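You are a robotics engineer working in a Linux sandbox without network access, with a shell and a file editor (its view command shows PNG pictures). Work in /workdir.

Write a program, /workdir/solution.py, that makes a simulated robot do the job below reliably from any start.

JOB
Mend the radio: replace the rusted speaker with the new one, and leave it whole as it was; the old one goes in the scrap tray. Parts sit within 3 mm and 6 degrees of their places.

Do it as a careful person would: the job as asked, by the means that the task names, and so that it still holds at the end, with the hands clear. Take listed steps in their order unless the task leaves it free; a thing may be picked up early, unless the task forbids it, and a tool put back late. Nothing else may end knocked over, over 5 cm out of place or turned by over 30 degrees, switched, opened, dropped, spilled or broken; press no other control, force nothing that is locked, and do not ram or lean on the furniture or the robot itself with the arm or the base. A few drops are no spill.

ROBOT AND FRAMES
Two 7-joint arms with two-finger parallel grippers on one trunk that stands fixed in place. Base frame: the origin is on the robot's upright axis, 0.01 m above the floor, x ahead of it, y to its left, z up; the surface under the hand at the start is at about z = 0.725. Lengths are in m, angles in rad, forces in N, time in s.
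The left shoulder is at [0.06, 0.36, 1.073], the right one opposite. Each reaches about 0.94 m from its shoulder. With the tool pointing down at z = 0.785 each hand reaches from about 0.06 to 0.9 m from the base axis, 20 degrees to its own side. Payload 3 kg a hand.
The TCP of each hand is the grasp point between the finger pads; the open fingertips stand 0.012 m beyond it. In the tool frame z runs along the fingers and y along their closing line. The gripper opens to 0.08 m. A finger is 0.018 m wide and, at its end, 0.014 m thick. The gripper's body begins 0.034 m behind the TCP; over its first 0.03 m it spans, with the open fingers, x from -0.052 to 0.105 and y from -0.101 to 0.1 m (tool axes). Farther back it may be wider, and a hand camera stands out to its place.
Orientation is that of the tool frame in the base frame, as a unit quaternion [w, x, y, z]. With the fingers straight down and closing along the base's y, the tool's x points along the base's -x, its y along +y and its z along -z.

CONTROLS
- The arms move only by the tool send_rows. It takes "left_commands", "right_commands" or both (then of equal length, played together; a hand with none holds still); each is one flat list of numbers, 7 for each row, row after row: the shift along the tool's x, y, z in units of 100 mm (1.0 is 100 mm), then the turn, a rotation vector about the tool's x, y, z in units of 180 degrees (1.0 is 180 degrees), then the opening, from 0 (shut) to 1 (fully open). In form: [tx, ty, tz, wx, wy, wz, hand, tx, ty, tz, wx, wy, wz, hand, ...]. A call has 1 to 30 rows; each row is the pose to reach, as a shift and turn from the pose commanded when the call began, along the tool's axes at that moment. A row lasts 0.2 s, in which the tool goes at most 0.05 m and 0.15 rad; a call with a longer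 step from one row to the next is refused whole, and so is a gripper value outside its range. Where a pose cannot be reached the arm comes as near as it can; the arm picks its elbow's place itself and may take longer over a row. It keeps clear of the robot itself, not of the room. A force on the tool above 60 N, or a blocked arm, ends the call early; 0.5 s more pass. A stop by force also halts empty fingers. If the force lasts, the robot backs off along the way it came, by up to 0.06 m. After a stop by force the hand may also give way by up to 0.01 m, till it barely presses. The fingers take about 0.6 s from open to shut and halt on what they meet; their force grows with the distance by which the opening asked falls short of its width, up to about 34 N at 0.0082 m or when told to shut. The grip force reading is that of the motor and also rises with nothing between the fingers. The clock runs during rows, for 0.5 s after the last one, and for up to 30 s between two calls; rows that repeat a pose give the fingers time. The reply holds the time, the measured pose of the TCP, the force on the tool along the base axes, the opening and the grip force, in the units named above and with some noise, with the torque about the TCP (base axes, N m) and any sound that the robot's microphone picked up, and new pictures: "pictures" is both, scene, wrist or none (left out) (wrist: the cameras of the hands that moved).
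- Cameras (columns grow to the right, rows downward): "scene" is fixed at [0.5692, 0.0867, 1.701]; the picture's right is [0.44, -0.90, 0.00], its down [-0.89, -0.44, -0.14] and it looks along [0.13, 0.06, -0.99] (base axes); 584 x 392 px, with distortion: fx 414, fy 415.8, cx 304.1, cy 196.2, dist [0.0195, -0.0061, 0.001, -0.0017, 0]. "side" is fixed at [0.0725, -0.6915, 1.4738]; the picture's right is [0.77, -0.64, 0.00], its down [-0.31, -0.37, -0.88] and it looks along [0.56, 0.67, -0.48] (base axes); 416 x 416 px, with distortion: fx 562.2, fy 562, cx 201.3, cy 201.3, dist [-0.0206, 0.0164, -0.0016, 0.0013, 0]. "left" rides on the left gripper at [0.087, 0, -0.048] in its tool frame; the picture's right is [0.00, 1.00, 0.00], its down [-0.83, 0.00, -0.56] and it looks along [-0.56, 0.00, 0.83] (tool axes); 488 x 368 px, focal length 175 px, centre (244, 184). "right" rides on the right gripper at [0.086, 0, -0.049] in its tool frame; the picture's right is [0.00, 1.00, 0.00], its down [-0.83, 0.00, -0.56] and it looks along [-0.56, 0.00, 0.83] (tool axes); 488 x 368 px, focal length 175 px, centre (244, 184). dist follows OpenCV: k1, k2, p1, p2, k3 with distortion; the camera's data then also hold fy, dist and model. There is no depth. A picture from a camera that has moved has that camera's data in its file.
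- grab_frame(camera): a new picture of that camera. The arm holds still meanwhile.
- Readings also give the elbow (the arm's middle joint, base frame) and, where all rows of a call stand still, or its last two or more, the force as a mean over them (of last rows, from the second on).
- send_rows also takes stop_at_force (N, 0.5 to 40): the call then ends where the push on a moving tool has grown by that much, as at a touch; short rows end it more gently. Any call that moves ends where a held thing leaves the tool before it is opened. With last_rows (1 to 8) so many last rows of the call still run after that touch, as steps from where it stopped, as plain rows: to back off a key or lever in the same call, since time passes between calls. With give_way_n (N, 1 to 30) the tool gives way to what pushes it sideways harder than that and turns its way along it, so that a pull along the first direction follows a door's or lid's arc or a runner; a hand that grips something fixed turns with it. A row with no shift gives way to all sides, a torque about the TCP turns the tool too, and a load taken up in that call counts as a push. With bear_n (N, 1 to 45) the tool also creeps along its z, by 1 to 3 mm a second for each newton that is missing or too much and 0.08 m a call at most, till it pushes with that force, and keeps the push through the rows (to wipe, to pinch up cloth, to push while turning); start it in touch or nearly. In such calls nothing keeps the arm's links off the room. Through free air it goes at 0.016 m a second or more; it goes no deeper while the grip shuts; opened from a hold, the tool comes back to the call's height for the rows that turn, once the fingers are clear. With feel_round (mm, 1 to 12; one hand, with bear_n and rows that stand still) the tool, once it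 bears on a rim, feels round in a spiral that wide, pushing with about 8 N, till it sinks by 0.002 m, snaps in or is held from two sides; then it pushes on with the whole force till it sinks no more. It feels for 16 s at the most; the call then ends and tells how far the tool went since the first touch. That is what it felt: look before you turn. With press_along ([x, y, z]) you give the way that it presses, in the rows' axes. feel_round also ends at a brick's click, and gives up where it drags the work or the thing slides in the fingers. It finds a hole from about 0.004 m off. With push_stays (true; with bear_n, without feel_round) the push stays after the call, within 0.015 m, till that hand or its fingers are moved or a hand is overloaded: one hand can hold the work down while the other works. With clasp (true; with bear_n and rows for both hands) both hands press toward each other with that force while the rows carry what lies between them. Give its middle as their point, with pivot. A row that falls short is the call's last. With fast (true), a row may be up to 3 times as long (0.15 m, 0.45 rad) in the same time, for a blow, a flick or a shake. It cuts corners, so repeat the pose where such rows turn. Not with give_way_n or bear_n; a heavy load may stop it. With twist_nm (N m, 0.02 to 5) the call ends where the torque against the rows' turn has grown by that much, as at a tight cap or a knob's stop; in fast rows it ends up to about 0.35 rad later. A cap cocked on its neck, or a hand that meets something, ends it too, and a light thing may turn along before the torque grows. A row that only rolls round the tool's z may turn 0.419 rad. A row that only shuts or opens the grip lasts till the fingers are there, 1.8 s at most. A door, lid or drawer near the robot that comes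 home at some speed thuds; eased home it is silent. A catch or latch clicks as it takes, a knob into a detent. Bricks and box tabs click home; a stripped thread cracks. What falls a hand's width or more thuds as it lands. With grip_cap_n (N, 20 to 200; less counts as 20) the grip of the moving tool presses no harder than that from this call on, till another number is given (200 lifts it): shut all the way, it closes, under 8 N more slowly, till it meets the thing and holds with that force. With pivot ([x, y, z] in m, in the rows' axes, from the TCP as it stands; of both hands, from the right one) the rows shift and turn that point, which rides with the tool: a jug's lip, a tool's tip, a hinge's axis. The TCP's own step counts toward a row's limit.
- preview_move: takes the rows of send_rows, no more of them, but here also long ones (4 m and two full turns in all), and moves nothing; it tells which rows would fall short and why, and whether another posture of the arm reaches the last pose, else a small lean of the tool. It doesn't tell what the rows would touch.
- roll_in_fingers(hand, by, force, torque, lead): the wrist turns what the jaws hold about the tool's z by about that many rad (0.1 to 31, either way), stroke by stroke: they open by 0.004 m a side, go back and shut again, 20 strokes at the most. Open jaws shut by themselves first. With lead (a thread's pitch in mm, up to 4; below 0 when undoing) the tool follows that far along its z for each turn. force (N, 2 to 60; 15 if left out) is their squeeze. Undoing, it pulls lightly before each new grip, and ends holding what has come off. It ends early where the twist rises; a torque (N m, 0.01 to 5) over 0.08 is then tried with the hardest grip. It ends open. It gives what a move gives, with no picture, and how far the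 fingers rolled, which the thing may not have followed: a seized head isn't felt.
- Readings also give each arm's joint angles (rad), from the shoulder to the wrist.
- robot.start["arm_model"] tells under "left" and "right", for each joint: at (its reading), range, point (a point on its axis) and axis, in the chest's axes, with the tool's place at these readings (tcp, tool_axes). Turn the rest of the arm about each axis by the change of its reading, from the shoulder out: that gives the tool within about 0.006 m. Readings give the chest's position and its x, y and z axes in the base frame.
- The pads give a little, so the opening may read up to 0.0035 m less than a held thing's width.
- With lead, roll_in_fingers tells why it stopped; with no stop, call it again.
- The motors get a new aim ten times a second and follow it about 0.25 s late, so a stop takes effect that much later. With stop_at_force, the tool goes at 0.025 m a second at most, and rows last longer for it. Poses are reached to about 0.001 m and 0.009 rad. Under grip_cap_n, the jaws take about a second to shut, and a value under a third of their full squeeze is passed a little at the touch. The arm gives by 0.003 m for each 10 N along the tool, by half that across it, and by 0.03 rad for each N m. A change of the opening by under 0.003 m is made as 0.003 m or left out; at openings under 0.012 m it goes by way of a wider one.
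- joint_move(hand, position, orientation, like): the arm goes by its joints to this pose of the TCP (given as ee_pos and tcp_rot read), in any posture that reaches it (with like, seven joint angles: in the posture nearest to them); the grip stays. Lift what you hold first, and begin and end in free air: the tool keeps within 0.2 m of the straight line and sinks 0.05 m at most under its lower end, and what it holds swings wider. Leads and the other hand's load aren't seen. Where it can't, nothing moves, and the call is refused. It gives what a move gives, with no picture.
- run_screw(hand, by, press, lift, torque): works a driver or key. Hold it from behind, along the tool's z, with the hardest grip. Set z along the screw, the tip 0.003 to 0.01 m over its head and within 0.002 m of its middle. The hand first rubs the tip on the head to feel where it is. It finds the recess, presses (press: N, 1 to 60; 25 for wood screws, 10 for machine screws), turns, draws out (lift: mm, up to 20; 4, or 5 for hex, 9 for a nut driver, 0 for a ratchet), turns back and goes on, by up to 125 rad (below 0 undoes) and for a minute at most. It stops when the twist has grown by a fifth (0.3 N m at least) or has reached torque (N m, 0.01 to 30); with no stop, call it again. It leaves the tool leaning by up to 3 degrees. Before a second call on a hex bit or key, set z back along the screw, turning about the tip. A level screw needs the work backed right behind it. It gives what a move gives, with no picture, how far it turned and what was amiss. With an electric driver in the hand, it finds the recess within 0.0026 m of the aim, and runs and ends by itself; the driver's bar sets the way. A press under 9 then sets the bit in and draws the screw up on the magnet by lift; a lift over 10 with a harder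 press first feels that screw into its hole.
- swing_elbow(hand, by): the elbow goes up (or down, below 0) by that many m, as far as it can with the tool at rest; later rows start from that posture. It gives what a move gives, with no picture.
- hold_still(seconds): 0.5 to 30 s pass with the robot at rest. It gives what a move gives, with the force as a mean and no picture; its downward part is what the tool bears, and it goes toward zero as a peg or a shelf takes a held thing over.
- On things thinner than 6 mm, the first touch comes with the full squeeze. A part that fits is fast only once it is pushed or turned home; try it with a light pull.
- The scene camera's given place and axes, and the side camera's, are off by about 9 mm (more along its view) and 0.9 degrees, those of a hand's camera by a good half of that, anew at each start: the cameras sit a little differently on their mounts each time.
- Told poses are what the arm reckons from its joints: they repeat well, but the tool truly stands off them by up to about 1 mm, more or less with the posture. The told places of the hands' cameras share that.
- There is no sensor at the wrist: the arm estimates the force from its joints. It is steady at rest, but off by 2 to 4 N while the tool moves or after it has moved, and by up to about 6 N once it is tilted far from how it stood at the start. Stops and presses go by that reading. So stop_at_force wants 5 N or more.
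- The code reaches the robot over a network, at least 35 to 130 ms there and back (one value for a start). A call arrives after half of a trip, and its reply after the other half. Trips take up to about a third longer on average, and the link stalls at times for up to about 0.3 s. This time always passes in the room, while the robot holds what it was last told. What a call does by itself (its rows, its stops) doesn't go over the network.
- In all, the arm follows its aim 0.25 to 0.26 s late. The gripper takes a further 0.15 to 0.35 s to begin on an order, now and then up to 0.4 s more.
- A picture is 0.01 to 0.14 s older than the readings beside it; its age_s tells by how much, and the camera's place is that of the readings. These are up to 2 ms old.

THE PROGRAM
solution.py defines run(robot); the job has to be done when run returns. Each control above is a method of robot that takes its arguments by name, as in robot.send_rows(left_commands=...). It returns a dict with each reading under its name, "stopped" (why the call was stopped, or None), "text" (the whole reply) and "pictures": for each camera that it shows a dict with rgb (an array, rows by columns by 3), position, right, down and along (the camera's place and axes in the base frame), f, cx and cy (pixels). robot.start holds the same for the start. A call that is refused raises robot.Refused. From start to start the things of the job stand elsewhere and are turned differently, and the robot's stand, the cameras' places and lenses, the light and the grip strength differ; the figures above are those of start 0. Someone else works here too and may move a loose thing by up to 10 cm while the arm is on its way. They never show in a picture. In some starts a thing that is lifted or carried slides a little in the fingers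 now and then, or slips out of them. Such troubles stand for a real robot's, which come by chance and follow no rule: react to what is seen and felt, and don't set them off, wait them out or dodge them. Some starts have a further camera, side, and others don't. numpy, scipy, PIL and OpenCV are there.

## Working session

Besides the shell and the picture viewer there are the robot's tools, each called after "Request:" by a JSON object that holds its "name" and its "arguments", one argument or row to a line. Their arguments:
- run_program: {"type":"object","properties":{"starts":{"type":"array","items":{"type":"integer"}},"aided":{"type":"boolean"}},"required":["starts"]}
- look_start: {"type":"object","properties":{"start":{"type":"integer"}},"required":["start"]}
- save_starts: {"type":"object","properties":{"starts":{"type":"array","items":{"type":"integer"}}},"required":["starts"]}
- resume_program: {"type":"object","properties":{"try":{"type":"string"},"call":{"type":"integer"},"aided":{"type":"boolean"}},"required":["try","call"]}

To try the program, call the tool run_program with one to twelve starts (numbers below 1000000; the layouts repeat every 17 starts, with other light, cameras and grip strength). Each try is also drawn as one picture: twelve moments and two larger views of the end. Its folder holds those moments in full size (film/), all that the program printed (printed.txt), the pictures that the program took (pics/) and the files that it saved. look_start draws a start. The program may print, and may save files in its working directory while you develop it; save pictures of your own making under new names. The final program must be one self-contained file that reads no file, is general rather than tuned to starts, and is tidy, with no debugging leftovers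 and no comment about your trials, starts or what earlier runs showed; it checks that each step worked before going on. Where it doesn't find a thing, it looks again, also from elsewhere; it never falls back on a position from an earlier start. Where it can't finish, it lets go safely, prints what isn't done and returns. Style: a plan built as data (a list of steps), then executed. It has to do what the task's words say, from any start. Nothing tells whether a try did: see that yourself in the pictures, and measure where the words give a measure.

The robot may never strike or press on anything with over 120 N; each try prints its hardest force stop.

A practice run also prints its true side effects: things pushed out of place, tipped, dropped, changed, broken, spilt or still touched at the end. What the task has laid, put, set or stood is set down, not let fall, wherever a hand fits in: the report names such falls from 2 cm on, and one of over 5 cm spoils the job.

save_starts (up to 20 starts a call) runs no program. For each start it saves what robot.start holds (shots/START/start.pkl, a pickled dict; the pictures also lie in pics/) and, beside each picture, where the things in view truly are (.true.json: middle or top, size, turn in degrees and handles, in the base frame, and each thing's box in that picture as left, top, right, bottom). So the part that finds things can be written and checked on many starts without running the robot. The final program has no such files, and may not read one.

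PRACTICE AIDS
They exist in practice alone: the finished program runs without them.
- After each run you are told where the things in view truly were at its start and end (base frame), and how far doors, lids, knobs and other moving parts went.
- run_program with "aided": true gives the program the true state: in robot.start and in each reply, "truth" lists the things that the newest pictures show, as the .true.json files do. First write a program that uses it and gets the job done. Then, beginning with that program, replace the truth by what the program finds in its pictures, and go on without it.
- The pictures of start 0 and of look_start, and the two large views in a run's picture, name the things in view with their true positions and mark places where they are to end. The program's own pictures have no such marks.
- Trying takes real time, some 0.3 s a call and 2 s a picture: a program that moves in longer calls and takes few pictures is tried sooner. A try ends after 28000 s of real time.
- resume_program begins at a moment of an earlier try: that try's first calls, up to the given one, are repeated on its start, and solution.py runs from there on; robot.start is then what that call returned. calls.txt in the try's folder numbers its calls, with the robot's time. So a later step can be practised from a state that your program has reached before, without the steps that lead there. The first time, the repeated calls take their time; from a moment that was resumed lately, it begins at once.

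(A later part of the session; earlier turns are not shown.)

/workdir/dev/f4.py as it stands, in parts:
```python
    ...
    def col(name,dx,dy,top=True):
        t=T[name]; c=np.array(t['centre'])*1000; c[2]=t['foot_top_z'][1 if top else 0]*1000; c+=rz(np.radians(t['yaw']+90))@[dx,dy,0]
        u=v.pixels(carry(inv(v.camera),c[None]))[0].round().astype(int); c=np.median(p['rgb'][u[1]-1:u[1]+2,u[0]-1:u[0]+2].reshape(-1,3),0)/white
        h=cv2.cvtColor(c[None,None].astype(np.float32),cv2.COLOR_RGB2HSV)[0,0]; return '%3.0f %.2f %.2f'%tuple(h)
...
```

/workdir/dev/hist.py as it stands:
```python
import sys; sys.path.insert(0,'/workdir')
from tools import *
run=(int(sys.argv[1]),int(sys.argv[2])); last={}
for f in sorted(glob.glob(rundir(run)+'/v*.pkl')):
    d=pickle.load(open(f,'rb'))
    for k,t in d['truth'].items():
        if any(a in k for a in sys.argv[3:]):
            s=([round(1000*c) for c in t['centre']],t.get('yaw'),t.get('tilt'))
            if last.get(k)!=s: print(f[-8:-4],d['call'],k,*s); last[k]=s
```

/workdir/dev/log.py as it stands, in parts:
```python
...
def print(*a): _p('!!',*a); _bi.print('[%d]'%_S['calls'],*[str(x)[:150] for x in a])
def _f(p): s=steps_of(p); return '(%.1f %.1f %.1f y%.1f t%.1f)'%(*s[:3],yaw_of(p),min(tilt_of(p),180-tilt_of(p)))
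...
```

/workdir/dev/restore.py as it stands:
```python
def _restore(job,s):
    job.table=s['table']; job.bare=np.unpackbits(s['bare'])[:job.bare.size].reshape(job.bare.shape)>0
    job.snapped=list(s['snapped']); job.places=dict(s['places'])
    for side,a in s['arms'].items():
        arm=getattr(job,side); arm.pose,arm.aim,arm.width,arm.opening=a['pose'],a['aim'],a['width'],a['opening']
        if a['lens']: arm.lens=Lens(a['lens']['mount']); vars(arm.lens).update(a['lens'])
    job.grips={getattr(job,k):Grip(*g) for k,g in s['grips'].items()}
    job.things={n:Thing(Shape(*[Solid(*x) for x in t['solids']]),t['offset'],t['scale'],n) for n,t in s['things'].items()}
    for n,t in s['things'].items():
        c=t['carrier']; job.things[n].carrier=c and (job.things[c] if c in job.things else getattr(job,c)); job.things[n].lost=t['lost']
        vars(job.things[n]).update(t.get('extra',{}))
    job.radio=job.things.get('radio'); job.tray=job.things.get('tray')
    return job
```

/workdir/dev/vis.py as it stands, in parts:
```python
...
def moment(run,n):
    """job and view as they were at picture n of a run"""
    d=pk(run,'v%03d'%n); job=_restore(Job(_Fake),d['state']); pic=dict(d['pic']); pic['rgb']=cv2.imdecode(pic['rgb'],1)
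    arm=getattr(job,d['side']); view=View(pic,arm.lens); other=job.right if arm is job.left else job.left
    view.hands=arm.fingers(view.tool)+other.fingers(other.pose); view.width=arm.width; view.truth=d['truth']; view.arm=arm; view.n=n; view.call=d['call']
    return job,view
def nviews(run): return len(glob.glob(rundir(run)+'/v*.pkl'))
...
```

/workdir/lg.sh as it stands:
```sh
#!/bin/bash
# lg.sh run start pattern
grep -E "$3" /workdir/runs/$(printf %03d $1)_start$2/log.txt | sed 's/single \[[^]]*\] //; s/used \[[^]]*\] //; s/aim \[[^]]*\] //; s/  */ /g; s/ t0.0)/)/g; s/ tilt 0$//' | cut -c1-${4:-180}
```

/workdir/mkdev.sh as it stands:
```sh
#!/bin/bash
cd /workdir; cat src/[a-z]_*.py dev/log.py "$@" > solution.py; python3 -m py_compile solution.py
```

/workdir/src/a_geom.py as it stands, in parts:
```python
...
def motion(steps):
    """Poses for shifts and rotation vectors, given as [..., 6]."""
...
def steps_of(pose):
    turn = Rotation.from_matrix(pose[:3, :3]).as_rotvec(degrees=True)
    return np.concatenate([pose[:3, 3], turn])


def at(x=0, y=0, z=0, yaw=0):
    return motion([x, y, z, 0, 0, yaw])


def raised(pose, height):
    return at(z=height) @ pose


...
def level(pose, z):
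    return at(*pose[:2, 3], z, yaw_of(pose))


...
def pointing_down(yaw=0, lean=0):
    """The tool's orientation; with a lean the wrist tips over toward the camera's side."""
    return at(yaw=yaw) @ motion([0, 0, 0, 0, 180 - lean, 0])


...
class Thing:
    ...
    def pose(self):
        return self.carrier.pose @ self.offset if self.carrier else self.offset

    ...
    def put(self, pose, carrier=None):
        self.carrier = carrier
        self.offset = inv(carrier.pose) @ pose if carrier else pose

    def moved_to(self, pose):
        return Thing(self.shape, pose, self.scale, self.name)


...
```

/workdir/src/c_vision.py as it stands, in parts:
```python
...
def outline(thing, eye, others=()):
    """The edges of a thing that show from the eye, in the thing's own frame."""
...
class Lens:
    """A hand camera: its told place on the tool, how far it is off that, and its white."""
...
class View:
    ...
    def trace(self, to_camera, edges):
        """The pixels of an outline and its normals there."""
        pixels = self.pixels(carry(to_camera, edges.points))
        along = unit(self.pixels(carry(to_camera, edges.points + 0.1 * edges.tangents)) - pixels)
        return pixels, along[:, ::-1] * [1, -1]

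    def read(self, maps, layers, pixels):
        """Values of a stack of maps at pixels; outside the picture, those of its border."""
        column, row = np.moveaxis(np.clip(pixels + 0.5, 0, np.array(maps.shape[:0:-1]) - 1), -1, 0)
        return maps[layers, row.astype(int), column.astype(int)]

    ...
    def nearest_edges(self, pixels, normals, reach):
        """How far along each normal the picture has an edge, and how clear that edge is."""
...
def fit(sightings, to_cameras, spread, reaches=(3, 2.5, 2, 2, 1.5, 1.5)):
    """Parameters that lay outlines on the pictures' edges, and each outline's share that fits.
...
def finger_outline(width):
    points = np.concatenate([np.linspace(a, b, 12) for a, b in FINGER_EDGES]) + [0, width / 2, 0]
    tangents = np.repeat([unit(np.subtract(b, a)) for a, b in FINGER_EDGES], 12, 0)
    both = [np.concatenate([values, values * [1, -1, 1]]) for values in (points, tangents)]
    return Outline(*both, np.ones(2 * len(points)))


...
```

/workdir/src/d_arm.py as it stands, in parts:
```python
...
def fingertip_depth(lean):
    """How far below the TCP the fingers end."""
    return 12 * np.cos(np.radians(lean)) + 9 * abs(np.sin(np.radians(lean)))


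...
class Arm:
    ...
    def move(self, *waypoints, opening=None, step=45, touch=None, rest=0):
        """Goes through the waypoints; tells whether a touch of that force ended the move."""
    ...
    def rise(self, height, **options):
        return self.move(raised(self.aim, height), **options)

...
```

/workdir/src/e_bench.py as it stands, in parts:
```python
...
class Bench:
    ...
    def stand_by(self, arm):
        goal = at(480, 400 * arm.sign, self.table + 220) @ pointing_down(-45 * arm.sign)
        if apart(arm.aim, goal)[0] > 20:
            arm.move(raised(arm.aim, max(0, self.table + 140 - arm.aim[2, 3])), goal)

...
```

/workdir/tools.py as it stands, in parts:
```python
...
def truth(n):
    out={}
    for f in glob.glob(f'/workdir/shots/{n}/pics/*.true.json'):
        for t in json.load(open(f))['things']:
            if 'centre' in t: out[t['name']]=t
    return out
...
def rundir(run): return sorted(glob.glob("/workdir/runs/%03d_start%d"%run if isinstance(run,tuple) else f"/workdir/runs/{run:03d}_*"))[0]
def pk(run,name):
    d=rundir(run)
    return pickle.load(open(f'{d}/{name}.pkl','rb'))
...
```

```bash
cd /workdir && cat > mv.sh <<'EOF'
#!/bin/bash
awk -v a=$3 -v b=$4 '$1>=a && $1<=b' /workdir/runs/$(printf %03d $1)_start$2/moves.txt | sed 's/None False/-/'
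EOF
chmod +x mv.sh; for a in "102 108 125" "105 119 134" "114 142 161" "106 63 81"; do set -- $a; echo "-- $1"; ./mv.sh 26 $1 $2 $3 | awk '{printf "%s %s z%s/%s f%s w%s | ", $1, substr($2,1,1), $(NF-12), $(NF-6), $(NF-2), $NF}'; echo; done; for s in 102 104 105 114 115 108; do echo $s $(./lg.sh 26 $s 'POP|bear_down left.*snap' | cut -d' ' -f3-); done
```

```text
-- 102
108 r z780.9/778.2 f-4.6 w53.1 | 109 r z782.4/778.2 f-6.6 w53.1 | 110 r z783.9/778.3 f-9.3 w53.1 | 111 r z785.4/778.6 f-10.6 w53.1 | 112 r z786.9/779.1 f-12.2 w53.1 | 113 r z788.4/779.5 f-14.1 w53.1 | 114 r z789.9/779.6 f-15.5 w53.1 | 115 r z791.4/780.5 f-19.3 w53.1 | 116 r z792.9/781.6 f-19.5 w53.1 | 117 r z794.4/782.7 f-20.2 w53.1 | 118 r z795.9/783.8 f-20.2 w53.1 | 119 r z797.4/786.1 f-21.1 w53.1 | 120 r z798.9/786.7 f-21.3 w53.1 | 121 r z800.4/788.1 f-21.7 w53.1 | 122 r z801.9/790.7 f-20.9 w53.1 | 123 r z803.4/791.7 f-20.8 w53.1 | 124 r z804.9/793.4 f-21.0 w53.1 | 125 r z778.4/778.5 f-1.3 w53.1 | 
-- 105
119 r z792.1/780.6 f-17.9 w56.1 | 120 r z793.6/781.0 f-19.4 w56.1 | 121 r z795.1/781.7 f-20.4 w56.1 | 122 r z796.6/782.2 f-24.0 w56.1 | 123 r z798.1/783.2 f-25.8 w56.1 | 124 r z799.6/783.9 f-26.4 w56.1 | 125 r z801.1/784.8 f-27.1 w56.1 | 126 r z802.6/786.6 f-27.5 w56.1 | 127 r z804.1/787.7 f-27.4 w56.1 | 128 r z805.6/788.5 f-28.1 w56.1 | 129 r z807.1/790.1 f-27.2 w56.1 | 130 r z808.6/791.2 f-28.2 w56.1 | 131 r z810.1/792.8 f-29.2 w56.1 | 132 r z811.6/794.0 f-29.3 w56.1 | 133 r z813.1/795.1 f-29.1 w56.1 | 134 r z780.1/780.4 f1.4 w56.1 | 
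-- 114
142 r z770.4/789.8 f31.4 w51.7 | 143 r z769.3/789.7 f33.1 w51.7 | 144 l z794.0/793.5 f-1.8 w29.1 | 145 l z795.5/793.5 f-6.4 w29.1 | 146 l z797.0/793.5 f-8.7 w29.1 | 147 l z798.5/793.5 f-13.4 w29.1 | 148 l z800.0/793.3 f-15.3 w29.1 | 149 l z801.5/794.2 f-19.5 w29.1 | 150 l z803.0/794.6 f-21.6 w29.1 | 151 l z804.5/796.3 f-24.5 w29.1 | 152 l z806.0/797.1 f-25.4 w29.2 | 153 l z807.5/798.2 f-25.8 w29.2 | 154 l z809.0/799.2 f-26.2 w29.2 | 155 l z810.5/800.3 f-27.4 w29.2 | 156 l z812.0/802.2 f-27.5 w29.2 | 157 l z813.5/803.4 f-27.6 w29.2 | 158 l z815.0/804.8 f-27.5 w29.2 | 159 l z816.5/806.6 f-26.9 w29.2 | 160 l z818.0/807.8 f-27.3 w29.2 | 161 l z793.3/794.3 f-1.9 w29.1 | 
-- 106
63 r z786.3/809.6 f34.6 w34.2 | 64 l z813.3/812.3 f-3.5 w26.0 | 65 l z814.8/812.3 f-5.3 w26.0 | 66 l z816.3/812.4 f-9.9 w26.0 | 67 l z817.8/812.6 f-11.8 w26.0 | 68 l z819.3/813.1 f-15.9 w26.0 | 69 l z820.8/813.9 f-15.6 w26.0 | 70 l z822.3/814.6 f-19.6 w26.0 | 71 l z823.8/816.3 f-19.5 w26.0 | 72 l z825.3/817.5 f-19.1 w26.0 | 73 l z826.8/818.1 f-19.7 w26.0 | 74 l z828.3/819.2 f-20.6 w26.0 | 75 l z829.8/820.5 f-20.8 w26.0 | 76 l z831.3/822.1 f-21.4 w26.0 | 77 l z832.8/823.4 f-22.1 w26.0 | 78 l z834.3/825.1 f-22.5 w26.2 | 79 l z835.8/826.3 f-22.5 w26.2 | 80 l z837.3/828.2 f-23.0 w26.2 | 81 l z812.3/813.1 f0.3 w26.0 | 
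102 POP clip -1.2
104 POP clip -8.7
105 POP clip -10.4
114 POP clip -13.2 POP battery -27.7
115 POP clip -8.0 POP battery -9.5 POP chassis -9.0 bear_down left 33.5 heard: snap bear_down left 17.6 heard: snap bear_down left 25.1 heard: snap
108 POP clip -5.6 POP battery -4.4 POP chassis -1.2
```

```bash
cd /workdir && ./lg.sh 26 103 '^ *(4[6-9]|5[0-6]) ' 330; ./mv.sh 26 103 48 56; ./lg.sh 26 108 '^ *3(4[0-9]|5[0-9]|6[0-9]|7[0-3]) ' 
```

```text
 47 track v21 radio True (700.4 127.4 731.0 y-5.8) joint [-0. -0.21 -0.06] e0.81 c0.80 e0.81 c0.80 TRUE d[ 1.1 -0. 2. ] yaw+0.2
 52 settle right 1 [-0.31 0.87 0.23 -0.04 0.04 -0. ] spare 52
 53 !! take out clip: the radio is not as high as it should be there
 56 text: ['left hand out of reach, approached as far as the arm can: row 9 (row 9: the arm would meet the other arm; short by 0.003 m and 0.07 rad)']
 56 !! take out clip: the left hand fell short of its aim
48 left travel 16 - aim (707.9 201.0 835.0 y-95.8 t22.0) pose (707.7 200.8 835.3 y-95.8 t22.1) push -1.0 w 80.0
49 right travel 16 - aim (699.7 120.5 834.2 y84.2 t25.0) pose (700.9 120.3 832.9 y84.3 t25.0) push 0.7 w 30.4
50 left travel 4 - aim (707.9 201.0 835.0 y-95.8 t22.0) pose (708.0 200.9 835.2 y-95.8 t22.1) push -1.5 w 39.4
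51 right touch_down 7 9 False aim (699.7 120.5 802.2 y84.2 t25.0) pose (700.6 119.9 801.2 y84.2 t25.0) push 0.4 w 30.4
52 right settle 1 - aim (699.2 120.8 802.7 y84.2 t25.0) pose (700.5 120.0 802.3 y84.2 t25.0) push 0.0 w 30.4
53 right rise 7 7 True aim (699.2 120.8 790.4 y84.2 t25.0) pose (700.7 119.6 790.4 y84.3 t25.0) push -0.6 w 30.4
54 left rise 2 - aim (707.9 201.0 851.0 y-95.8 t22.0) pose (708.2 200.9 851.8 y-95.8 t22.1) push -1.9 w 39.4
55 right rise 7 - aim (699.2 120.8 851.0 y84.2 t25.0) pose (700.9 119.8 851.0 y84.2 t25.0) push -1.2 w 30.4
 346 settle left 5 [ 0.27 0.26 0.43 0.29 0.17 -0.09] spare 150
 347 lower_into chassis True touch at [ 0.1 -0.52 0.61 -0.17 -0.29 -0.09]
 347 let_go chassis (684.2 140.6 761.2 y-1.7) held at [ 0.1 -0.52 0.61 -0.17 -0.29 -0.09] push 3.9
 351 track v83 radio True (682.7 140.8 729.9 y-2.4) joint [-1.51 0.14 -0.73] e0.71 c0.83 e0.67 c0.79 TRUE d[-1.4 1.3 -0.1] yaw-1.4
 351 track v83 chassis True (685.1 139.8 761.2 y-1.7) joint [ 2.39 -0.87 0.75] e0.89 c0.92 e0.98 c0.94 TRUE d[ 0.1 -0.2 -1. ] yaw+0.3
 354 settle left 1 [ 0.16 0.97 0.38 0.32 -0.17 0.06] spare 139
 355 text: ['heard: snap']
 355 touch_down left dz 0.1
 361 bear_down left 48.6 
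 362 !! put in chassis: the chassis does not snap in
 366 track v84 radio True (687.6 140.2 729.9 y-0.9) joint [ 4.87 -0.42 1.56] e0.69 c0.74 e0.68 c0.72 TRUE d[ 0. 0.6 -0.1] yaw+0.1
 366 track v84 chassis True (686.0 139.6 761.2 y-1.7) joint [-3.96 0.35 -1.56] e0.94 c0.93 e0.92 c0.93 TRUE d[-0. 0.6 1. ] yaw-0.7
 369 settle left 1 [ 0.5 0.32 0.25 0.24 -0.08 0.06] spare 148
 370 still v85 chassis True e0.90 c0.90 TRUE d[-0. 0.6 1. ] yaw-0.7
 372 grasp chassis left (33, 7.2, 28, -90, 0) dw -0.2 off [0.6 0.22 0.34]
```

```bash
cd /workdir && cat > tmp/x.py <<'EOF'
def probe(job):
    L,R=job.left,job.right; job.table=733
    job.stand_by(R)
    for lean in (0,32,45,60,-50):
        g=at(640,640,733)@pointing_down(-90 if lean>0 else 90 if lean<0 else 0,lean)
        g=at(y=-50)@g if lean>0 else at(y=-80)@g
        h=max(14,105*np.sin(np.radians(lean))-34*np.cos(np.radians(lean)),52*np.sin(np.radians(-lean))-34*np.cos(np.radians(lean)))+12
        try:
            L.move(raised(L.aim,max(0,880-L.aim[2,3])),at(640,560,880)@pointing_down(),raised(g,150),raised(g,h),rest=1)
            t=L.rise(-h,step=3,touch=6); print('lean',lean,t,'tcp height %.1f'%(L.pose[2,3]-732.5),'tip would be %.1f'%fingertip_depth(lean),_f(L.pose))
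        except Trouble as e: print(lean,e)
    L.move(raised(L.aim,150),at(640,400,900)@pointing_down())
    for a,b,dz in ((25,25,0),(32,15,-14),(25,15,-10),(30,20,-10),(20,20,0)):
        try:
            L.move(at(690,230,880)@pointing_down(-90,a),opening=28,rest=1)
            R.move(at(690,90,880+dz)@pointing_down(90,b),opening=50,rest=1)
            L.move(at(690,180,880)@pointing_down(-90,a),rest=1)
            t=L.move(at(690,100,880)@pointing_down(-90,a),step=4,touch=6)
            L.aim=L.pose
        except Trouble as e: t=str(e)
        print(a,b,dz,t,'gap %.1f'%(L.pose[1,3]-R.pose[1,3]))
        L.move(at(y=80)@L.aim)
PLAN=[(probe,)]
def attempt(job,step): step[0](job); return True
EOF
./mkdev.sh tmp/x.py
```

```text
(no output)
```

Request:
{"name": "run_program", "arguments": {
  "starts": [5],
  "aided": true
}}

```text
start 5: the program ran to its end; ended at 97 s after 40 calls; force stops 0; side effects: none; picture: runs/027_start5/film.png
truly, at the start (base frame, m): new speaker middle [0.68, -0.02, 0.74], turned -125.0 degrees; radio chassis middle [0.784, 0.223, 0.783], turned -93.0 degrees; flat battery pack middle [0.783, 0.198, 0.785], turned -93.0 degrees; belt clip middle [0.785, 0.258, 0.799], turned -93.0 degrees; scrap tray top [0.693, 0.447, 0.737], turned -93.0 degrees; scrap tray middle [0.693, 0.447, 0.744], turned -93.0 degrees; radio housing middle [0.785, 0.276, 0.771], turned -93.0 degrees; log book middle [0.588, -0.259, 0.742], turned -89.0 degrees
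truly, at the end (base frame, m): new speaker middle [0.68, -0.02, 0.74], turned -125.0 degrees; radio chassis middle [0.784, 0.223, 0.783], turned -93.0 degrees; flat battery pack middle [0.783, 0.198, 0.785], turned -93.0 degrees; belt clip middle [0.785, 0.258, 0.799], turned -93.0 degrees; scrap tray top [0.693, 0.447, 0.737], turned -93.0 degrees; radio housing middle [0.785, 0.276, 0.771], turned -93.0 degrees; scrap tray middle [0.693, 0.447, 0.744], turned -93.0 degrees; radio service leaflet middle [0.976, 0.146, 0.861], turned -81.0 degrees; log book middle [0.588, -0.259, 0.742], turned -89.0 degrees
[3] lean 0 True tcp height 12.5 tip would be 12.0 (639.9 559.7 745.0 y-0.1 t0.1)
[5] lean 32 True tcp height 15.3 tip would be 14.9 (639.6 589.9 747.8 y-89.9 t32.1)
[8] lean 45 True tcp height 32.3 tip would be 14.8 (640.3 589.5 764.8 y-89.9 t44.8)
[11] lean 60 True tcp height 59.3 tip would be 13.8 (639.8 590.0 791.8 y-89.9 t59.6)
[14] lean -50 True tcp height 15.0 tip would be 14.6 (639.7 559.6 747.5 y90.0 t50.2)
[19] 25 25 0 True gap 51.7
[24] 32 15 -14 True gap 49.6
[29] 25 15 -10 True gap 57.4
[34] 30 20 -10 True gap 45.5
[39] 20 20 0 True gap 62.0
[40] The radio is mended.
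calls 40 pics 0 sim 97 real 58
```

```bash
cd /workdir && grep text runs/027_start5/log.txt | cut -c1-260
```

```text
  19      text: ["stopped in row 12 (left hand): the force on the tool changed by as much as was asked (hand on the other arm); the commanded pose now lies on the row's line, as far along as the tool got"]
  24      text: ["stopped in row 13 (left hand): the force on the tool changed by as much as was asked (hand on the other arm); the commanded pose now lies on the row's line, as far along as the tool got"]
  29      text: ["stopped in row 12 (left hand): the force on the tool changed by as much as was asked (hand on the other arm); the commanded pose now lies on the row's line, as far along as the tool got"]
  34      text: ["stopped in row 16 (left hand): the force on the tool changed by as much as was asked (hand on the other arm); the commanded pose now lies on the row's line, as far along as the tool got"]
  39      text: ["stopped in row 12 (left hand): the force on the tool changed by as much as was asked (hand on the other arm); the commanded pose now lies on the row's line, as far along as the tool got"]
```

```bash
cd /workdir && ./mv.sh 26 105 104 114; ./mv.sh 26 105 122 122;  ./mv.sh 26 105 133 133; ./mv.sh 26 114 134 144 | grep right;  ./mv.sh 26 114 150 150; ./lg.sh 26 103 ' radio \(.* s ';  ./lg.sh 26 104 '^ *(8[4-9]|9[0-9]) '; ./mv.sh 26 104 86 92; python3 dev/hist.py 26 104 clip | tail -3
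```

```text
104 right poise 5 9 False aim (696.1 48.2 796.0 y81.7 t15.0) pose (695.9 47.6 794.6 y81.4 t14.7) push -1.8 w 72.2
105 right settle 1 - aim (696.2 48.5 796.7 y81.8 t15.1) pose (695.9 47.7 794.8 y81.4 t14.8) push -1.9 w 72.2
106 right rise 6 7 False aim (696.2 48.5 781.6 y81.8 t15.1) pose (695.8 47.7 780.0 y81.4 t14.8) push -1.3 w 72.2
107 right open_to 2 - aim (696.2 48.5 781.6 y81.8 t15.1) pose (695.8 47.6 780.1 y81.4 t14.8) push -1.4 w 56.1
108 left rise 4 - aim (707.7 127.9 787.5 y-98.3 t30.0) pose (708.4 127.8 792.3 y-98.2 t30.3) push 14.0 w 0.0
109 left rise 4 - aim (707.7 127.9 782.5 y-98.3 t30.0) pose (708.5 127.8 792.2 y-98.2 t30.3) push 24.4 w 0.0
110 left rise 4 - aim (707.7 127.9 777.5 y-98.3 t30.0) pose (708.7 127.7 792.2 y-98.3 t30.3) push 35.1 w 0.0
111 left rise 2 - aim (707.7 127.9 775.9 y-98.3 t30.0) pose (708.7 127.6 792.3 y-98.3 t30.3) push 37.1 w 0.0
112 left rise 1 - aim (707.7 127.9 775.1 y-98.3 t30.0) pose (708.9 127.5 792.3 y-98.3 t30.3) push 39.2 w 0.0
113 right rise 2 - aim (696.2 48.5 783.1 y81.8 t15.1) pose (696.2 47.4 780.1 y81.2 t14.8) push -5.4 w 56.1
114 right rise 2 - aim (696.2 48.5 784.6 y81.8 t15.1) pose (696.1 47.3 780.1 y81.0 t14.8) push -7.1 w 56.1
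122 right rise 2 - aim (696.2 48.5 796.6 y81.8 t15.1) pose (695.5 46.6 782.2 y80.3 t13.8) push -24.0 w 56.1
133 right rise 2 - aim (696.2 48.5 813.1 y81.8 t15.1) pose (695.2 46.3 795.1 y80.1 t13.3) push -29.1 w 56.1
138 right rise 4 - aim (671.3 151.5 786.5 y87.0 t34.6) pose (669.0 153.8 791.0 y87.4 t34.9) push 9.1 w 51.9
139 right rise 4 - aim (671.3 151.5 781.5 y87.0 t34.6) pose (669.3 153.9 790.7 y87.5 t35.0) push 15.7 w 51.9
140 right rise 4 - aim (671.3 151.5 776.5 y87.0 t34.6) pose (669.6 154.0 790.2 y87.5 t35.1) push 23.9 w 51.7
141 right rise 3 - aim (671.3 151.5 772.4 y87.0 t34.6) pose (669.6 154.0 790.0 y87.6 t35.1) push 29.1 w 51.7
142 right rise 2 - aim (671.3 151.5 770.4 y87.0 t34.6) pose (669.8 154.0 789.8 y87.6 t35.5) push 31.4 w 51.7
143 right rise 1 - aim (671.3 151.5 769.3 y87.0 t34.6) pose (669.9 154.0 789.7 y87.7 t35.5) push 33.1 w 51.7
150 left rise 2 - aim (672.1 219.0 803.0 y-92.8 t25.1) pose (673.6 219.3 794.6 y-92.0 t24.2) push -21.6 w 29.1
 21 radio (810.8 151.6 738.2 y-5.7) s 0.9164 lens [ 5.78 -1.61 0.22 0.41 -0.69 0.26] TRUE d[0.4 0.4 1.3] yaw+0.3
 45 radio (700.4 127.6 731.0 y-5.7) s 0.9136 lens [ 5.8 -1.35 0.12 0.59 -0.68 0.25] TRUE d[1.1 0.2 2. ] yaw+0.3
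 85 text: ['heard: pop']
 89 held v27 clip wide [-0.68 0.51 -0.27] e0.94 c0.52 e0.92 c0.52 TRUE d[ 0. -0.2 0.3] yaw-0.5
 89 POP clip -8.7
 90 text: ['stopped in row 7 (left hand): the held thing left the tool; the commanded pose is now the measured one']
 90 !! take out clip: stopped in row 7 (left hand): the held thing left the tool; the commanded pose is now the measured one
 95 Traceback (most recent call last):
86 right rise 9 - aim (690.5 101.1 829.5 y81.0 t25.0) pose (692.3 101.1 829.6 y80.9 t25.2) push 1.1 w 32.3
87 right stand_by 15 - aim (480.0 -400.0 957.2 y45.0 t0.0) pose (479.7 -399.9 955.9 y44.7 t0.6) push -0.2 w 32.3
88 left rise 5 - aim (704.7 180.9 828.1 y-99.0 t22.0) pose (705.3 180.9 828.1 y-99.0 t22.2) push -2.2 w 25.1
91 left open_to 2 - aim (645.0 334.0 824.9 y-98.5 t22.5) pose (645.1 334.0 824.7 y-98.5 t22.4) push 0.1 w 0.0
92 left rise 4 - aim (645.0 334.0 857.2 y-98.5 t22.5) pose (644.7 333.3 857.3 y-98.6 t22.3) push -0.9 w 0.0
v021 55 belt clip [698, 138, 792] -99.0 0
v027 89 belt clip [698, 138, 817] -99.0 0
v028 95 belt clip [665, 268, 749] -80.0 90
```

```bash
cd /workdir && cat > dev/g7.py <<'EOF'
from vis import *
import re
def stage2(run):
    L=open(rundir(run)+'/log.txt').read(); c=int(re.search(r'(\d+) +== STEP measure again',L).group(1))
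    ns=[n for n in range(1,min(40,nviews(run)+1)) if pk(run,'v%03d'%n)['call']>c][:4]
    job,_=moment(run,ns[-1]); views=[moment(run,n)[1] for n in ns]
    dz=[float(x) for x in re.findall(r'touch_down \w+ dz (\S+)',L)[:3]]
    z2=float(re.findall(r' radio \(\S+ \S+ (\S+) .* s ',L)[-1])
    return job,views,[z2+d for d in dz]
def trial(job,views,fw,extra,z=None):
    radio=job.radio.moved_to(job.radio.pose); lens=Lens(job.left.lens.mount); lens.error=job.left.lens.error.copy(); k=np.zeros(2)
    if z: radio.put(level(radio.pose,z))
    for v in views: v.lens=lens
    def to_cameras(steps):
        error = lens.error @ motion(steps[:6]); F=np.diag([1+k[0]+steps[13]]*2+[1,1]); W=np.diag([1,1+k[1]+steps[14],1,1])
        frame = radio.pose @ motion(steps[6:12]) @ np.diag([radio.scale + steps[12]] * 3 + [1])
        return [F@inv(view.told @ error) @ frame for view in views] + [F@inv(lens.mount @ error)@W] * len(views)
    for _ in range(3):
        S=[(v, outline(radio, v.eye, [job.things['holder'], *v.hands])) for v in views]
        Fi=[(v, finger_outline(v.width)._replace(weights=np.full(168,fw))) for v in views]
        steps,sh=fit(S+Fi,to_cameras,(2,2,2,.7,.7,.7,3,3,0 if z else 3,0,0,2,.03,*extra))
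        lens.error=lens.error@motion(steps[:6]); radio.put(radio.pose@motion(steps[6:12])); radio.scale+=steps[12]; k+=steps[13:]
    g=[];fg=[]
    for i,((v,e),fr) in enumerate(zip(S+Fi,to_cameras(np.zeros(15)))):
        a,c=v.nearest_edges(*v.trace(fr,e),1.5); (g if i<4 else fg).append(a[c>.5])
    t=views[1].truth['radio housing']
    return 'z%.1f s%.3f %s k%s rms %.3f %.3f'%(radio.pose[2,3],radio.scale,steps_of(lens.error)[[2,3,4]],k*100,np.concatenate(g).std(),np.concatenate(fg).std())
if __name__=='__main__':
  for run in [(24,5)]+[(26,s) for s in (102,103,104,105,106,108,114,115)]:
    job,views,tz=stage2(run); t=views[1].truth['radio housing']
    print(run,'true z',t['foot_top_z'][0],'s',t['size'][0]/.25,'touch',np.array(tz),'f',views[0].focal,'w',views[0].width)
    for name,a in (('base',(1,(0,0))),('nofing',(1e-4,(0,0))),('f',(1,(.02,0))),('w',(1,(0,.02)))): print('   ',name,trial(job,views,*a))
EOF
python3 dev/g7.py | sed 's/  */ /g'
```

```text
(24, 5) true z 0.733 s 1.0 touch [733. 732.4 732.8] f 175.4 w 78.89999999999999
 base z732.9 s1.000 [ 5.37 0.44 -0.29] k[0. 0.] rms 0.586 0.240
 nofing z734.6 s0.972 [9.06 0.09 0.01] k[0. 0.] rms 0.581 1.061
 f z732.5 s1.003 [ 5.77 0.52 -0.31] k[-0.58 0. ] rms 0.585 0.236
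 w z732.8 s1.001 [ 5.24 0.38 -0.3 ] k[0. 0.25] rms 0.576 0.237
(26, 102) true z 0.725 s 0.936 touch [725.2 725.4] f 175.4 w 79.9
 base z726.0 s0.936 [ 0.96 0.62 -0.2 ] k[0. 0.] rms 0.595 0.280
 nofing z726.1 s0.934 [ 1.18 0.61 -0.31] k[0. 0.] rms 0.590 0.326
 f z725.9 s0.937 [ 1.11 0.67 -0.2 ] k[-0.23 0. ] rms 0.595 0.280
 w z726.3 s0.934 [ 1.11 0.64 -0.25] k[ 0. -0.21] rms 0.593 0.281
(26, 103) true z 0.729 s 0.916 touch [] f 175.4 w 80.0
 base z731.0 s0.914 [ 0.12 0.6 -0.68] k[0. 0.] rms 0.746 0.364
 nofing z730.1 s0.915 [ 0.57 0.47 -0.89] k[0. 0.] rms 0.729 1.192
 f z731.4 s0.910 [-0.17 0.48 -0.68] k[0.47 0. ] rms 0.742 0.367
 w z731.6 s0.910 [ 0.44 0.56 -0.68] k[ 0. -0.35] rms 0.744 0.368
(26, 104) true z 0.736 s 0.964 touch [735.9] f 175.4 w 79.5
 base z737.2 s0.962 [-3.24 -0.27 0.05] k[0. 0.] rms 0.630 0.286
 nofing z737.4 s0.963 [-3.53 -0.31 0.1 ] k[0. 0.] rms 0.618 0.446
 f z736.7 s0.967 [-2.43 -0.09 0.03] k[-1.05 0. ] rms 0.621 0.286
 w z736.9 s0.964 [-3.43 -0.25 0.04] k[0. 0.23] rms 0.625 0.285
(26, 105) true z 0.728 s 0.984 touch [727.6 726.5] f 175.4 w 78.39999999999999
 base z726.8 s0.987 [2.94 0.8 0.06] k[0. 0.] rms 0.681 0.318
 nofing z726.5 s0.987 [3.03 0.82 0.04] k[0. 0.] rms 0.662 0.467
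 f z726.8 s0.987 [3. 0.81 0.06] k[-0.09 0. ] rms 0.678 0.315
 w z726.8 s0.986 [2.96 0.8 0.06] k[ 0. -0.03] rms 0.681 0.323
(26, 106) true z 0.742 s 1.008 touch [742.9] f 175.4 w 79.10000000000001
 base z743.0 s1.005 [-1.61 0.26 -0.24] k[0. 0.] rms 0.588 0.186
 nofing z741.4 s1.015 [-2.04 0.15 -0.39] k[0. 0.] rms 0.566 0.752
 f z742.9 s1.006 [-1.52 0.28 -0.24] k[-0.13 0. ] rms 0.592 0.185
 w z742.9 s1.006 [-1.67 0.26 -0.24] k[0. 0.07] rms 0.590 0.188
(26, 108) true z 0.73 s 0.98 touch [729.7 729. 729.1] f 175.4 w 77.60000000000001
 base z729.9 s0.984 [-4.31 0.24 -0.46] k[0. 0.] rms 0.671 0.373
 nofing z732.0 s0.960 [-1.63 0.04 -0.38] k[0. 0.] rms 0.675 1.074
 f z729.7 s0.987 [-3.88 0.29 -0.46] k[-0.54 0. ] rms 0.670 0.376
 w z730.7 s0.978 [-3.72 0.27 -0.47] k[ 0. -0.76] rms 0.669 0.406
(26, 114) true z 0.735 s 1.052 touch [736.1 735. 735.6] f 175.4 w 79.69999999999999
 base z736.1 s1.049 [-3.51 0.1 -0.19] k[0. 0.] rms 0.652 0.284
 nofing z737.8 s1.029 [-1.53 0.38 -0.26] k[0. 0.] rms 0.631 1.144
 f z735.8 s1.054 [-2.36 0.25 -0.23] k[-1.44 0. ] rms 0.646 0.272
 w z736.5 s1.044 [-3.1 0.19 -0.23] k[ 0. -0.59] rms 0.647 0.306
(26, 115) true z 0.731 s 1.036 touch [731. 730.7 730.5] f 175.4 w 80.0
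 base z731.3 s1.040 [-4.53 0.44 0.75] k[0. 0.] rms 0.643 0.237
 nofing z731.3 s1.039 [-4.42 0.39 0.72] k[0. 0.] rms 0.643 0.322
 f z731.0 s1.043 [-4.08 0.55 0.71] k[-0.6 0. ] rms 0.637 0.233
 w z731.3 s1.039 [-4.49 0.44 0.75] k[ 0. -0.05] rms 0.644 0.236
```

```bash
cd /workdir && wc -l src/*.py && cat src/a_geom.py src/b_shapes.py
```

```text
  183 src/a_geom.py
   79 src/b_shapes.py
  258 src/c_vision.py
   99 src/d_arm.py
  283 src/e_bench.py
  483 src/f_job.py
 1385 total
import itertools
from collections import Counter, namedtuple
from functools import cached_property

import cv2
import numpy as np
from numpy.linalg import inv, norm
from scipy.spatial.transform import Rotation


# ---------------------------------------------------------------- geometry

def motion(steps):
    """Poses for shifts and rotation vectors, given as [..., 6]."""
    steps = np.asarray(steps, float)
    poses = np.zeros(steps.shape[:-1] + (4, 4))
    poses[..., :3, :3] = Rotation.from_rotvec(steps[..., 3:], degrees=True).as_matrix()
    poses[..., :3, 3] = steps[..., :3]
    poses[..., 3, 3] = 1
    return poses


def steps_of(pose):
    turn = Rotation.from_matrix(pose[:3, :3]).as_rotvec(degrees=True)
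    return np.concatenate([pose[:3, 3], turn])


def at(x=0, y=0, z=0, yaw=0):
    return motion([x, y, z, 0, 0, yaw])


def raised(pose, height):
    return at(z=height) @ pose


def between(first, last, share):
    return first @ motion(share * steps_of(inv(first) @ last))


def level(pose, z):
    return at(*pose[:2, 3], z, yaw_of(pose))


def apart(first, last):
    """The distance and the angle between two poses."""
    steps = steps_of(inv(first) @ last)
    return norm(steps[:3]), norm(steps[3:])


def yaw_of(pose):
    return np.degrees(np.arctan2(-pose[0, 1], pose[1, 1]))


def tilt_of(pose):
    return np.degrees(np.arccos(np.clip(pose[2, 2], -1, 1)))


def wrap(angle, period=360):
    return (angle + period / 2) % period - period / 2


def carry(pose, points):
    return points @ np.swapaxes(pose[..., :3, :3], -1, -2) + pose[..., None, :3, 3]


def unit(vectors):
    return vectors / (norm(vectors, axis=-1, keepdims=True) + 1e-9)


def pointing_down(yaw=0, lean=0):
    """The tool's orientation; with a lean the wrist tips over toward the camera's side."""
    return at(yaw=yaw) @ motion([0, 0, 0, 0, 180 - lean, 0])


# ---------------------------------------------------------------- shapes

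Solid = namedtuple('Solid', 'low high colour bevel round')
MIRRORING = ('silver', 'rust')  # of a thin metal plate, only the top face stands out


def box(x, y, z, colour, bevel=0.0):
    """A block; an extent is a (from, to) pair or a half width."""
    spans = np.array([(-e, e) if np.isscalar(e) else e for e in (x, y, z)], float)
    return Solid(spans[:, 0], spans[:, 1], colour, bevel, False)


def drum(radius, z, colour, bevel=0.0):
    return box(radius, radius, z, colour, bevel)._replace(round=True)


def corners_of(block):
    return np.array(list(itertools.product(*zip(block.low, block.high))))


def edges_of(solid, spacing=2.5):
    """Points along a solid's edges, each with the normals of the two faces that meet there."""
    ends = {-1: solid.low, 1: solid.high}
    axes = np.eye(3)
    if solid.round:
        radius = solid.high[0]
        for angle in np.linspace(0, 2 * np.pi, int(9 * radius / spacing), endpoint=False):
            out = np.array([np.cos(angle), np.sin(angle), 0])
            for side, end in ends.items():
                yield radius * out + end[2] * axes[2], out, side * axes[2]
        return
    for along, side_a, side_b in itertools.product(range(3), ends, ends):
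        a, b = (along + 1) % 3, (along + 2) % 3
        first, last = solid.low[along] + solid.bevel + 1, solid.high[along] - solid.bevel - 1
        for place in np.linspace(first, last, max(0, int((last - first) / spacing + 1))):
            point = place * axes[along] + ends[side_a][a] * axes[a] + ends[side_b][b] * axes[b]
            yield point, side_a * axes[a], side_b * axes[b]


def enter(solid, origin, rays):
    """How far along each ray a solid begins, and through which axis's face."""
    rays = np.where(np.abs(rays) < 1e-9, 1e-9, rays)
    ends = np.stack([(solid.low - origin) / rays, (solid.high - origin) / rays])
    near, far = ends.min(0), ends.max(0)
    if solid.round:
        a, b = (rays[:, :2] ** 2).sum(1), rays[:, :2] @ origin[:2]
        square = b * b - a * (origin[:2] @ origin[:2] - solid.high[0] ** 2)
        half = np.sign(square) * np.sqrt(np.abs(square))
        near[:, :2], far[:, :2] = ((-b - half) / a)[:, None], ((-b + half) / a)[:, None]
    start = near.max(1)
    return np.where((start < far.min(1)) & (start > 0), start, np.inf), near.argmax(1)


class Shape:
    def __init__(self, *solids):
        self.solids = solids
        rows = [(corner, a, b, [solid.bevel]) for solid in solids for corner, a, b in edges_of(solid)
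                if solid.colour not in MIRRORING or solid.high[2] - solid.low[2] > 5 or a[2] + b[2] > 0]
        self.corner, self.face_a, self.face_b, self.bevel = map(np.array, zip(*rows))
        self.low = np.min([solid.low for solid in solids], 0)
        self.high = np.max([solid.high for solid in solids], 0)
        self.colour, self.round = solids[0].colour, solids[0].round
        self.symmetric = all(np.allclose(solid.low[:2], -solid.high[:2]) for solid in solids)


class Thing:
    """A shape that lies in the room, or rides on a carrier: an arm or another thing."""

    def __init__(self, shape, pose, scale=1.0, name=''):
        self.shape, self.offset, self.scale, self.name = shape, pose, scale, name
        self.carrier = None
        self.lost = self.slid = False
        self.sightings = []  # since it was last touched

    @property
    def pose(self):
        return self.carrier.pose @ self.offset if self.carrier else self.offset

    @property
    def frame(self):
        return self.pose @ np.diag([self.scale] * 3 + [1])

    @property
    def points(self):
        return carry(self.frame, self.shape.corner[::3])

    def put(self, pose, carrier=None):
        self.carrier = carrier
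        self.offset = inv(carrier.pose) @ pose if carrier else pose

    def moved_to(self, pose):
        return Thing(self.shape, pose, self.scale, self.name)


def cast(eye, rays, things):
    """For each ray from the eye: how far off it meets a thing, and that face's colour and axis."""
    reach = np.full(len(rays), 1e6)
    colour = np.full(len(rays), 'table', dtype='U8')
    face = np.full(len(rays), 2)
    for thing in things:
        back = inv(thing.frame)
        origin, local = back[:3, :3] @ eye + back[:3, 3], rays @ back[:3, :3].T
        for solid in thing.shape.solids:
            start, axis = enter(solid, origin, local)
            nearer = start < reach
            reach[nearer], colour[nearer], face[nearer] = start[nearer], solid.colour, axis[nearer]
    return reach, colour, face


# The radio's frame: x across it, y toward the antenna, z up from under the middle of its cavity.
# These are its proportions; its size is measured.
HOUSING = Shape(
    box(30.5, 70.5, (0.5, 3), 'black'),
    box((-31.6, -30), (-71.4, 73), (0, 38.4), 'black', 1.2),
    box((30, 31.6), (-71.4, 73), (0, 38.4), 'black', 1.2),
    box(31.6, (-71.4, -70), (0, 38.4), 'black', 1.2),
    box(31.7, (69.7, 91.3), (0, 51.8), 'black', 3),
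    box(5.8, (76.7, 84.6), (51.8, 59), 'black', 0.6),
    box((12.5, 24.7), (103, 178), (20.6, 32.8), 'black', 6),
    box((-34.4, -31), (-0.1, 30), (24.6, 34.3), 'orange', 0.7),
    box(19.9, (18.3, 56), (6.4, 8.4), 'silver'),
    box((-31.7, -31.6), (-56.8, -15.5), (23.7, 33.2), 'silver'))
CLIP = Shape(
    box(13.05, (-55.7, 35.5), (0, 2.8), 'orange', 0.5),
    box(13.1, (35.5, 55.7), (0, 11.8), 'orange', 1))
BATTERY = Shape(box(29.1, 44, (0, 17.3), 'grey', 3.1))
CHASSIS = Shape(
    box(29.15, 68.8, (0, 3), 'silver', 0.4),
    box(14, (20.2, 57.2), (1, 20), 'silver', 1.5))
CAN = Shape(box(13.8, 16.9, (0, 10.8), 'brass'))
BOARD = Shape(
    box(28.4, 61, (0, 2), 'green'),
    box(22.4, 68.2, (0, 2), 'green'),
    box(11.15, 14.3, (1, 10.7), 'black', 0.8))
RING = Shape(
    drum(20.4, (0, 1.8), 'silver', 0.3),
    drum(15.05, (1.8, 9.6), 'silver', 0.3),
    drum(11.7, (9.55, 9.65), 'any'))
NEW_SPEAKER, OLD_SPEAKER = (Shape(drum(20.3, (0, 4), colour), drum(11, (4, 12.5), colour))
                            for colour in ('silver', 'rust'))
HOLDER = Shape(
    box(45.1, 107.3, (-8, 0), 'blue', 1),
    box((-44.5, -32.9), 50.4, (0, 13.9), 'blue', 1),
    box((32.9, 44.5), 50.4, (0, 13.9), 'blue', 1),
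    box(25.3, (-84.5, -72.4), (0, 6.1), 'blue', 1),
    box(25.3, (92.4, 104.8), (0, 6.1), 'blue', 1))

# One finger in the tool's frame, y counted from its pad: what it hides, and its sharp edges.
FINGER = Shape(
    box(10, (-1, 15.5), (-8, 10), 'hand'),
    box(10, (7, 22), (-15, -5), 'hand'),
    box(10, (10, 28), (-23, -14), 'hand'),
    box(12, (6, 32), (-40, -22), 'hand'))
FINGER_EDGES = [
    ((9, 9.1, -5), (9, 9.1, 7.5)), ((9, 14, -5), (9, 14, 7.5)), ((9, 1, 9), (9, 13, 9)),
    ((-9, 1, -5.9), (-9, 7, -5.9)), ((-7, 8.4, -5.9), (7, 8.4, -5.9)),
    ((9, 16.4, -8), (9, 25.1, -21)), ((-9, 8.6, -8), (-9, 15.35, -21))]
FINGER_WHITE = [(11.5, -3), (11.5, 0), (11.5, 3), (11.5, 6), (15, -10), (18, -14), (20, -17)]
CAMERA_PLACE, CAMERA_ELEVATION = np.array([87, 0, -48]), 56

TABLE_HEIGHT = 733  # a first guess
TRAY_FLOOR, TRAY_RIM = 4, 22
LEDGE_DISTANCE = 32.2  # from the speaker's middle
LOOKOUTS = np.array([(740, 600), (750, 420), (750, 240), (740, 60), (700, -120)])

# y: where along the thing; floor: the height on it that the fingertips stay above; yaw: the tool's.
Grip = namedtuple('Grip', 'y floor width yaw lean', defaults=(0,))
# A snap fit is pulled by one hand's grip while the other's fingers, so far apart, hold the radio down.
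Hold = namedtuple('Hold', 'puller pull down')
# home: y and z in the radio; entry: how far above that its guides begin;
# grips: the first is the one to fit it with; base: the part that it fits over.
Part = namedtuple('Part', 'shape home entry grips hold base', defaults=(None, None))

RADIO_GRIP = Grip(42, 23, 64, -90)
PARTS = {
    'clip': Part(CLIP, (35.3, 52), 7, [Grip(45.6, 3, 20.2, 0), Grip(45.6, 2, 26.2, -90)],
                 Hold('left', Grip(45.6, 1, 26.2, -90, 22), Grip(0, 52, 34, 90, 25))),
    'battery': Part(BATTERY, (-24.6, 34.7), 17, [Grip(0, 5, 58, -90)],
                    Hold('right', Grip(-15, 5, 58, 90, 15), Grip(41, 51.8, 0, -90, 30))),
    'chassis': Part(CHASSIS, (0, 31.8), 7, [Grip(33, 7.2, 28, -90), Grip(38.7, 5, 37, 0)],
                    Hold('left', Grip(47, 7, 28, -90, 25), Grip(-18, 39, 49, 90, 35))),
    'can': Part(CAN, (0, 19), 9, [Grip(0, 2.5, 33.8, 0), Grip(0, 1, 27.6, -90)], base='board'),
    'board': Part(BOARD, (0, 17), 22, [Grip(0, 3, 28.2, 0), Grip(0, 3, 22.3, -90)]),
    'ring': Part(RING, (-31.3, 7), 9, [Grip(0, 1.8, 30, 0)], base='new speaker'),
    'old speaker': Part(OLD_SPEAKER, (-31.3, 3), 5, [Grip(0, 4, 21.7, 0)]),
    'new speaker': Part(NEW_SPEAKER, (-31.3, 3), 5, [Grip(0, 4, 21.7, 0)]),
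}
```

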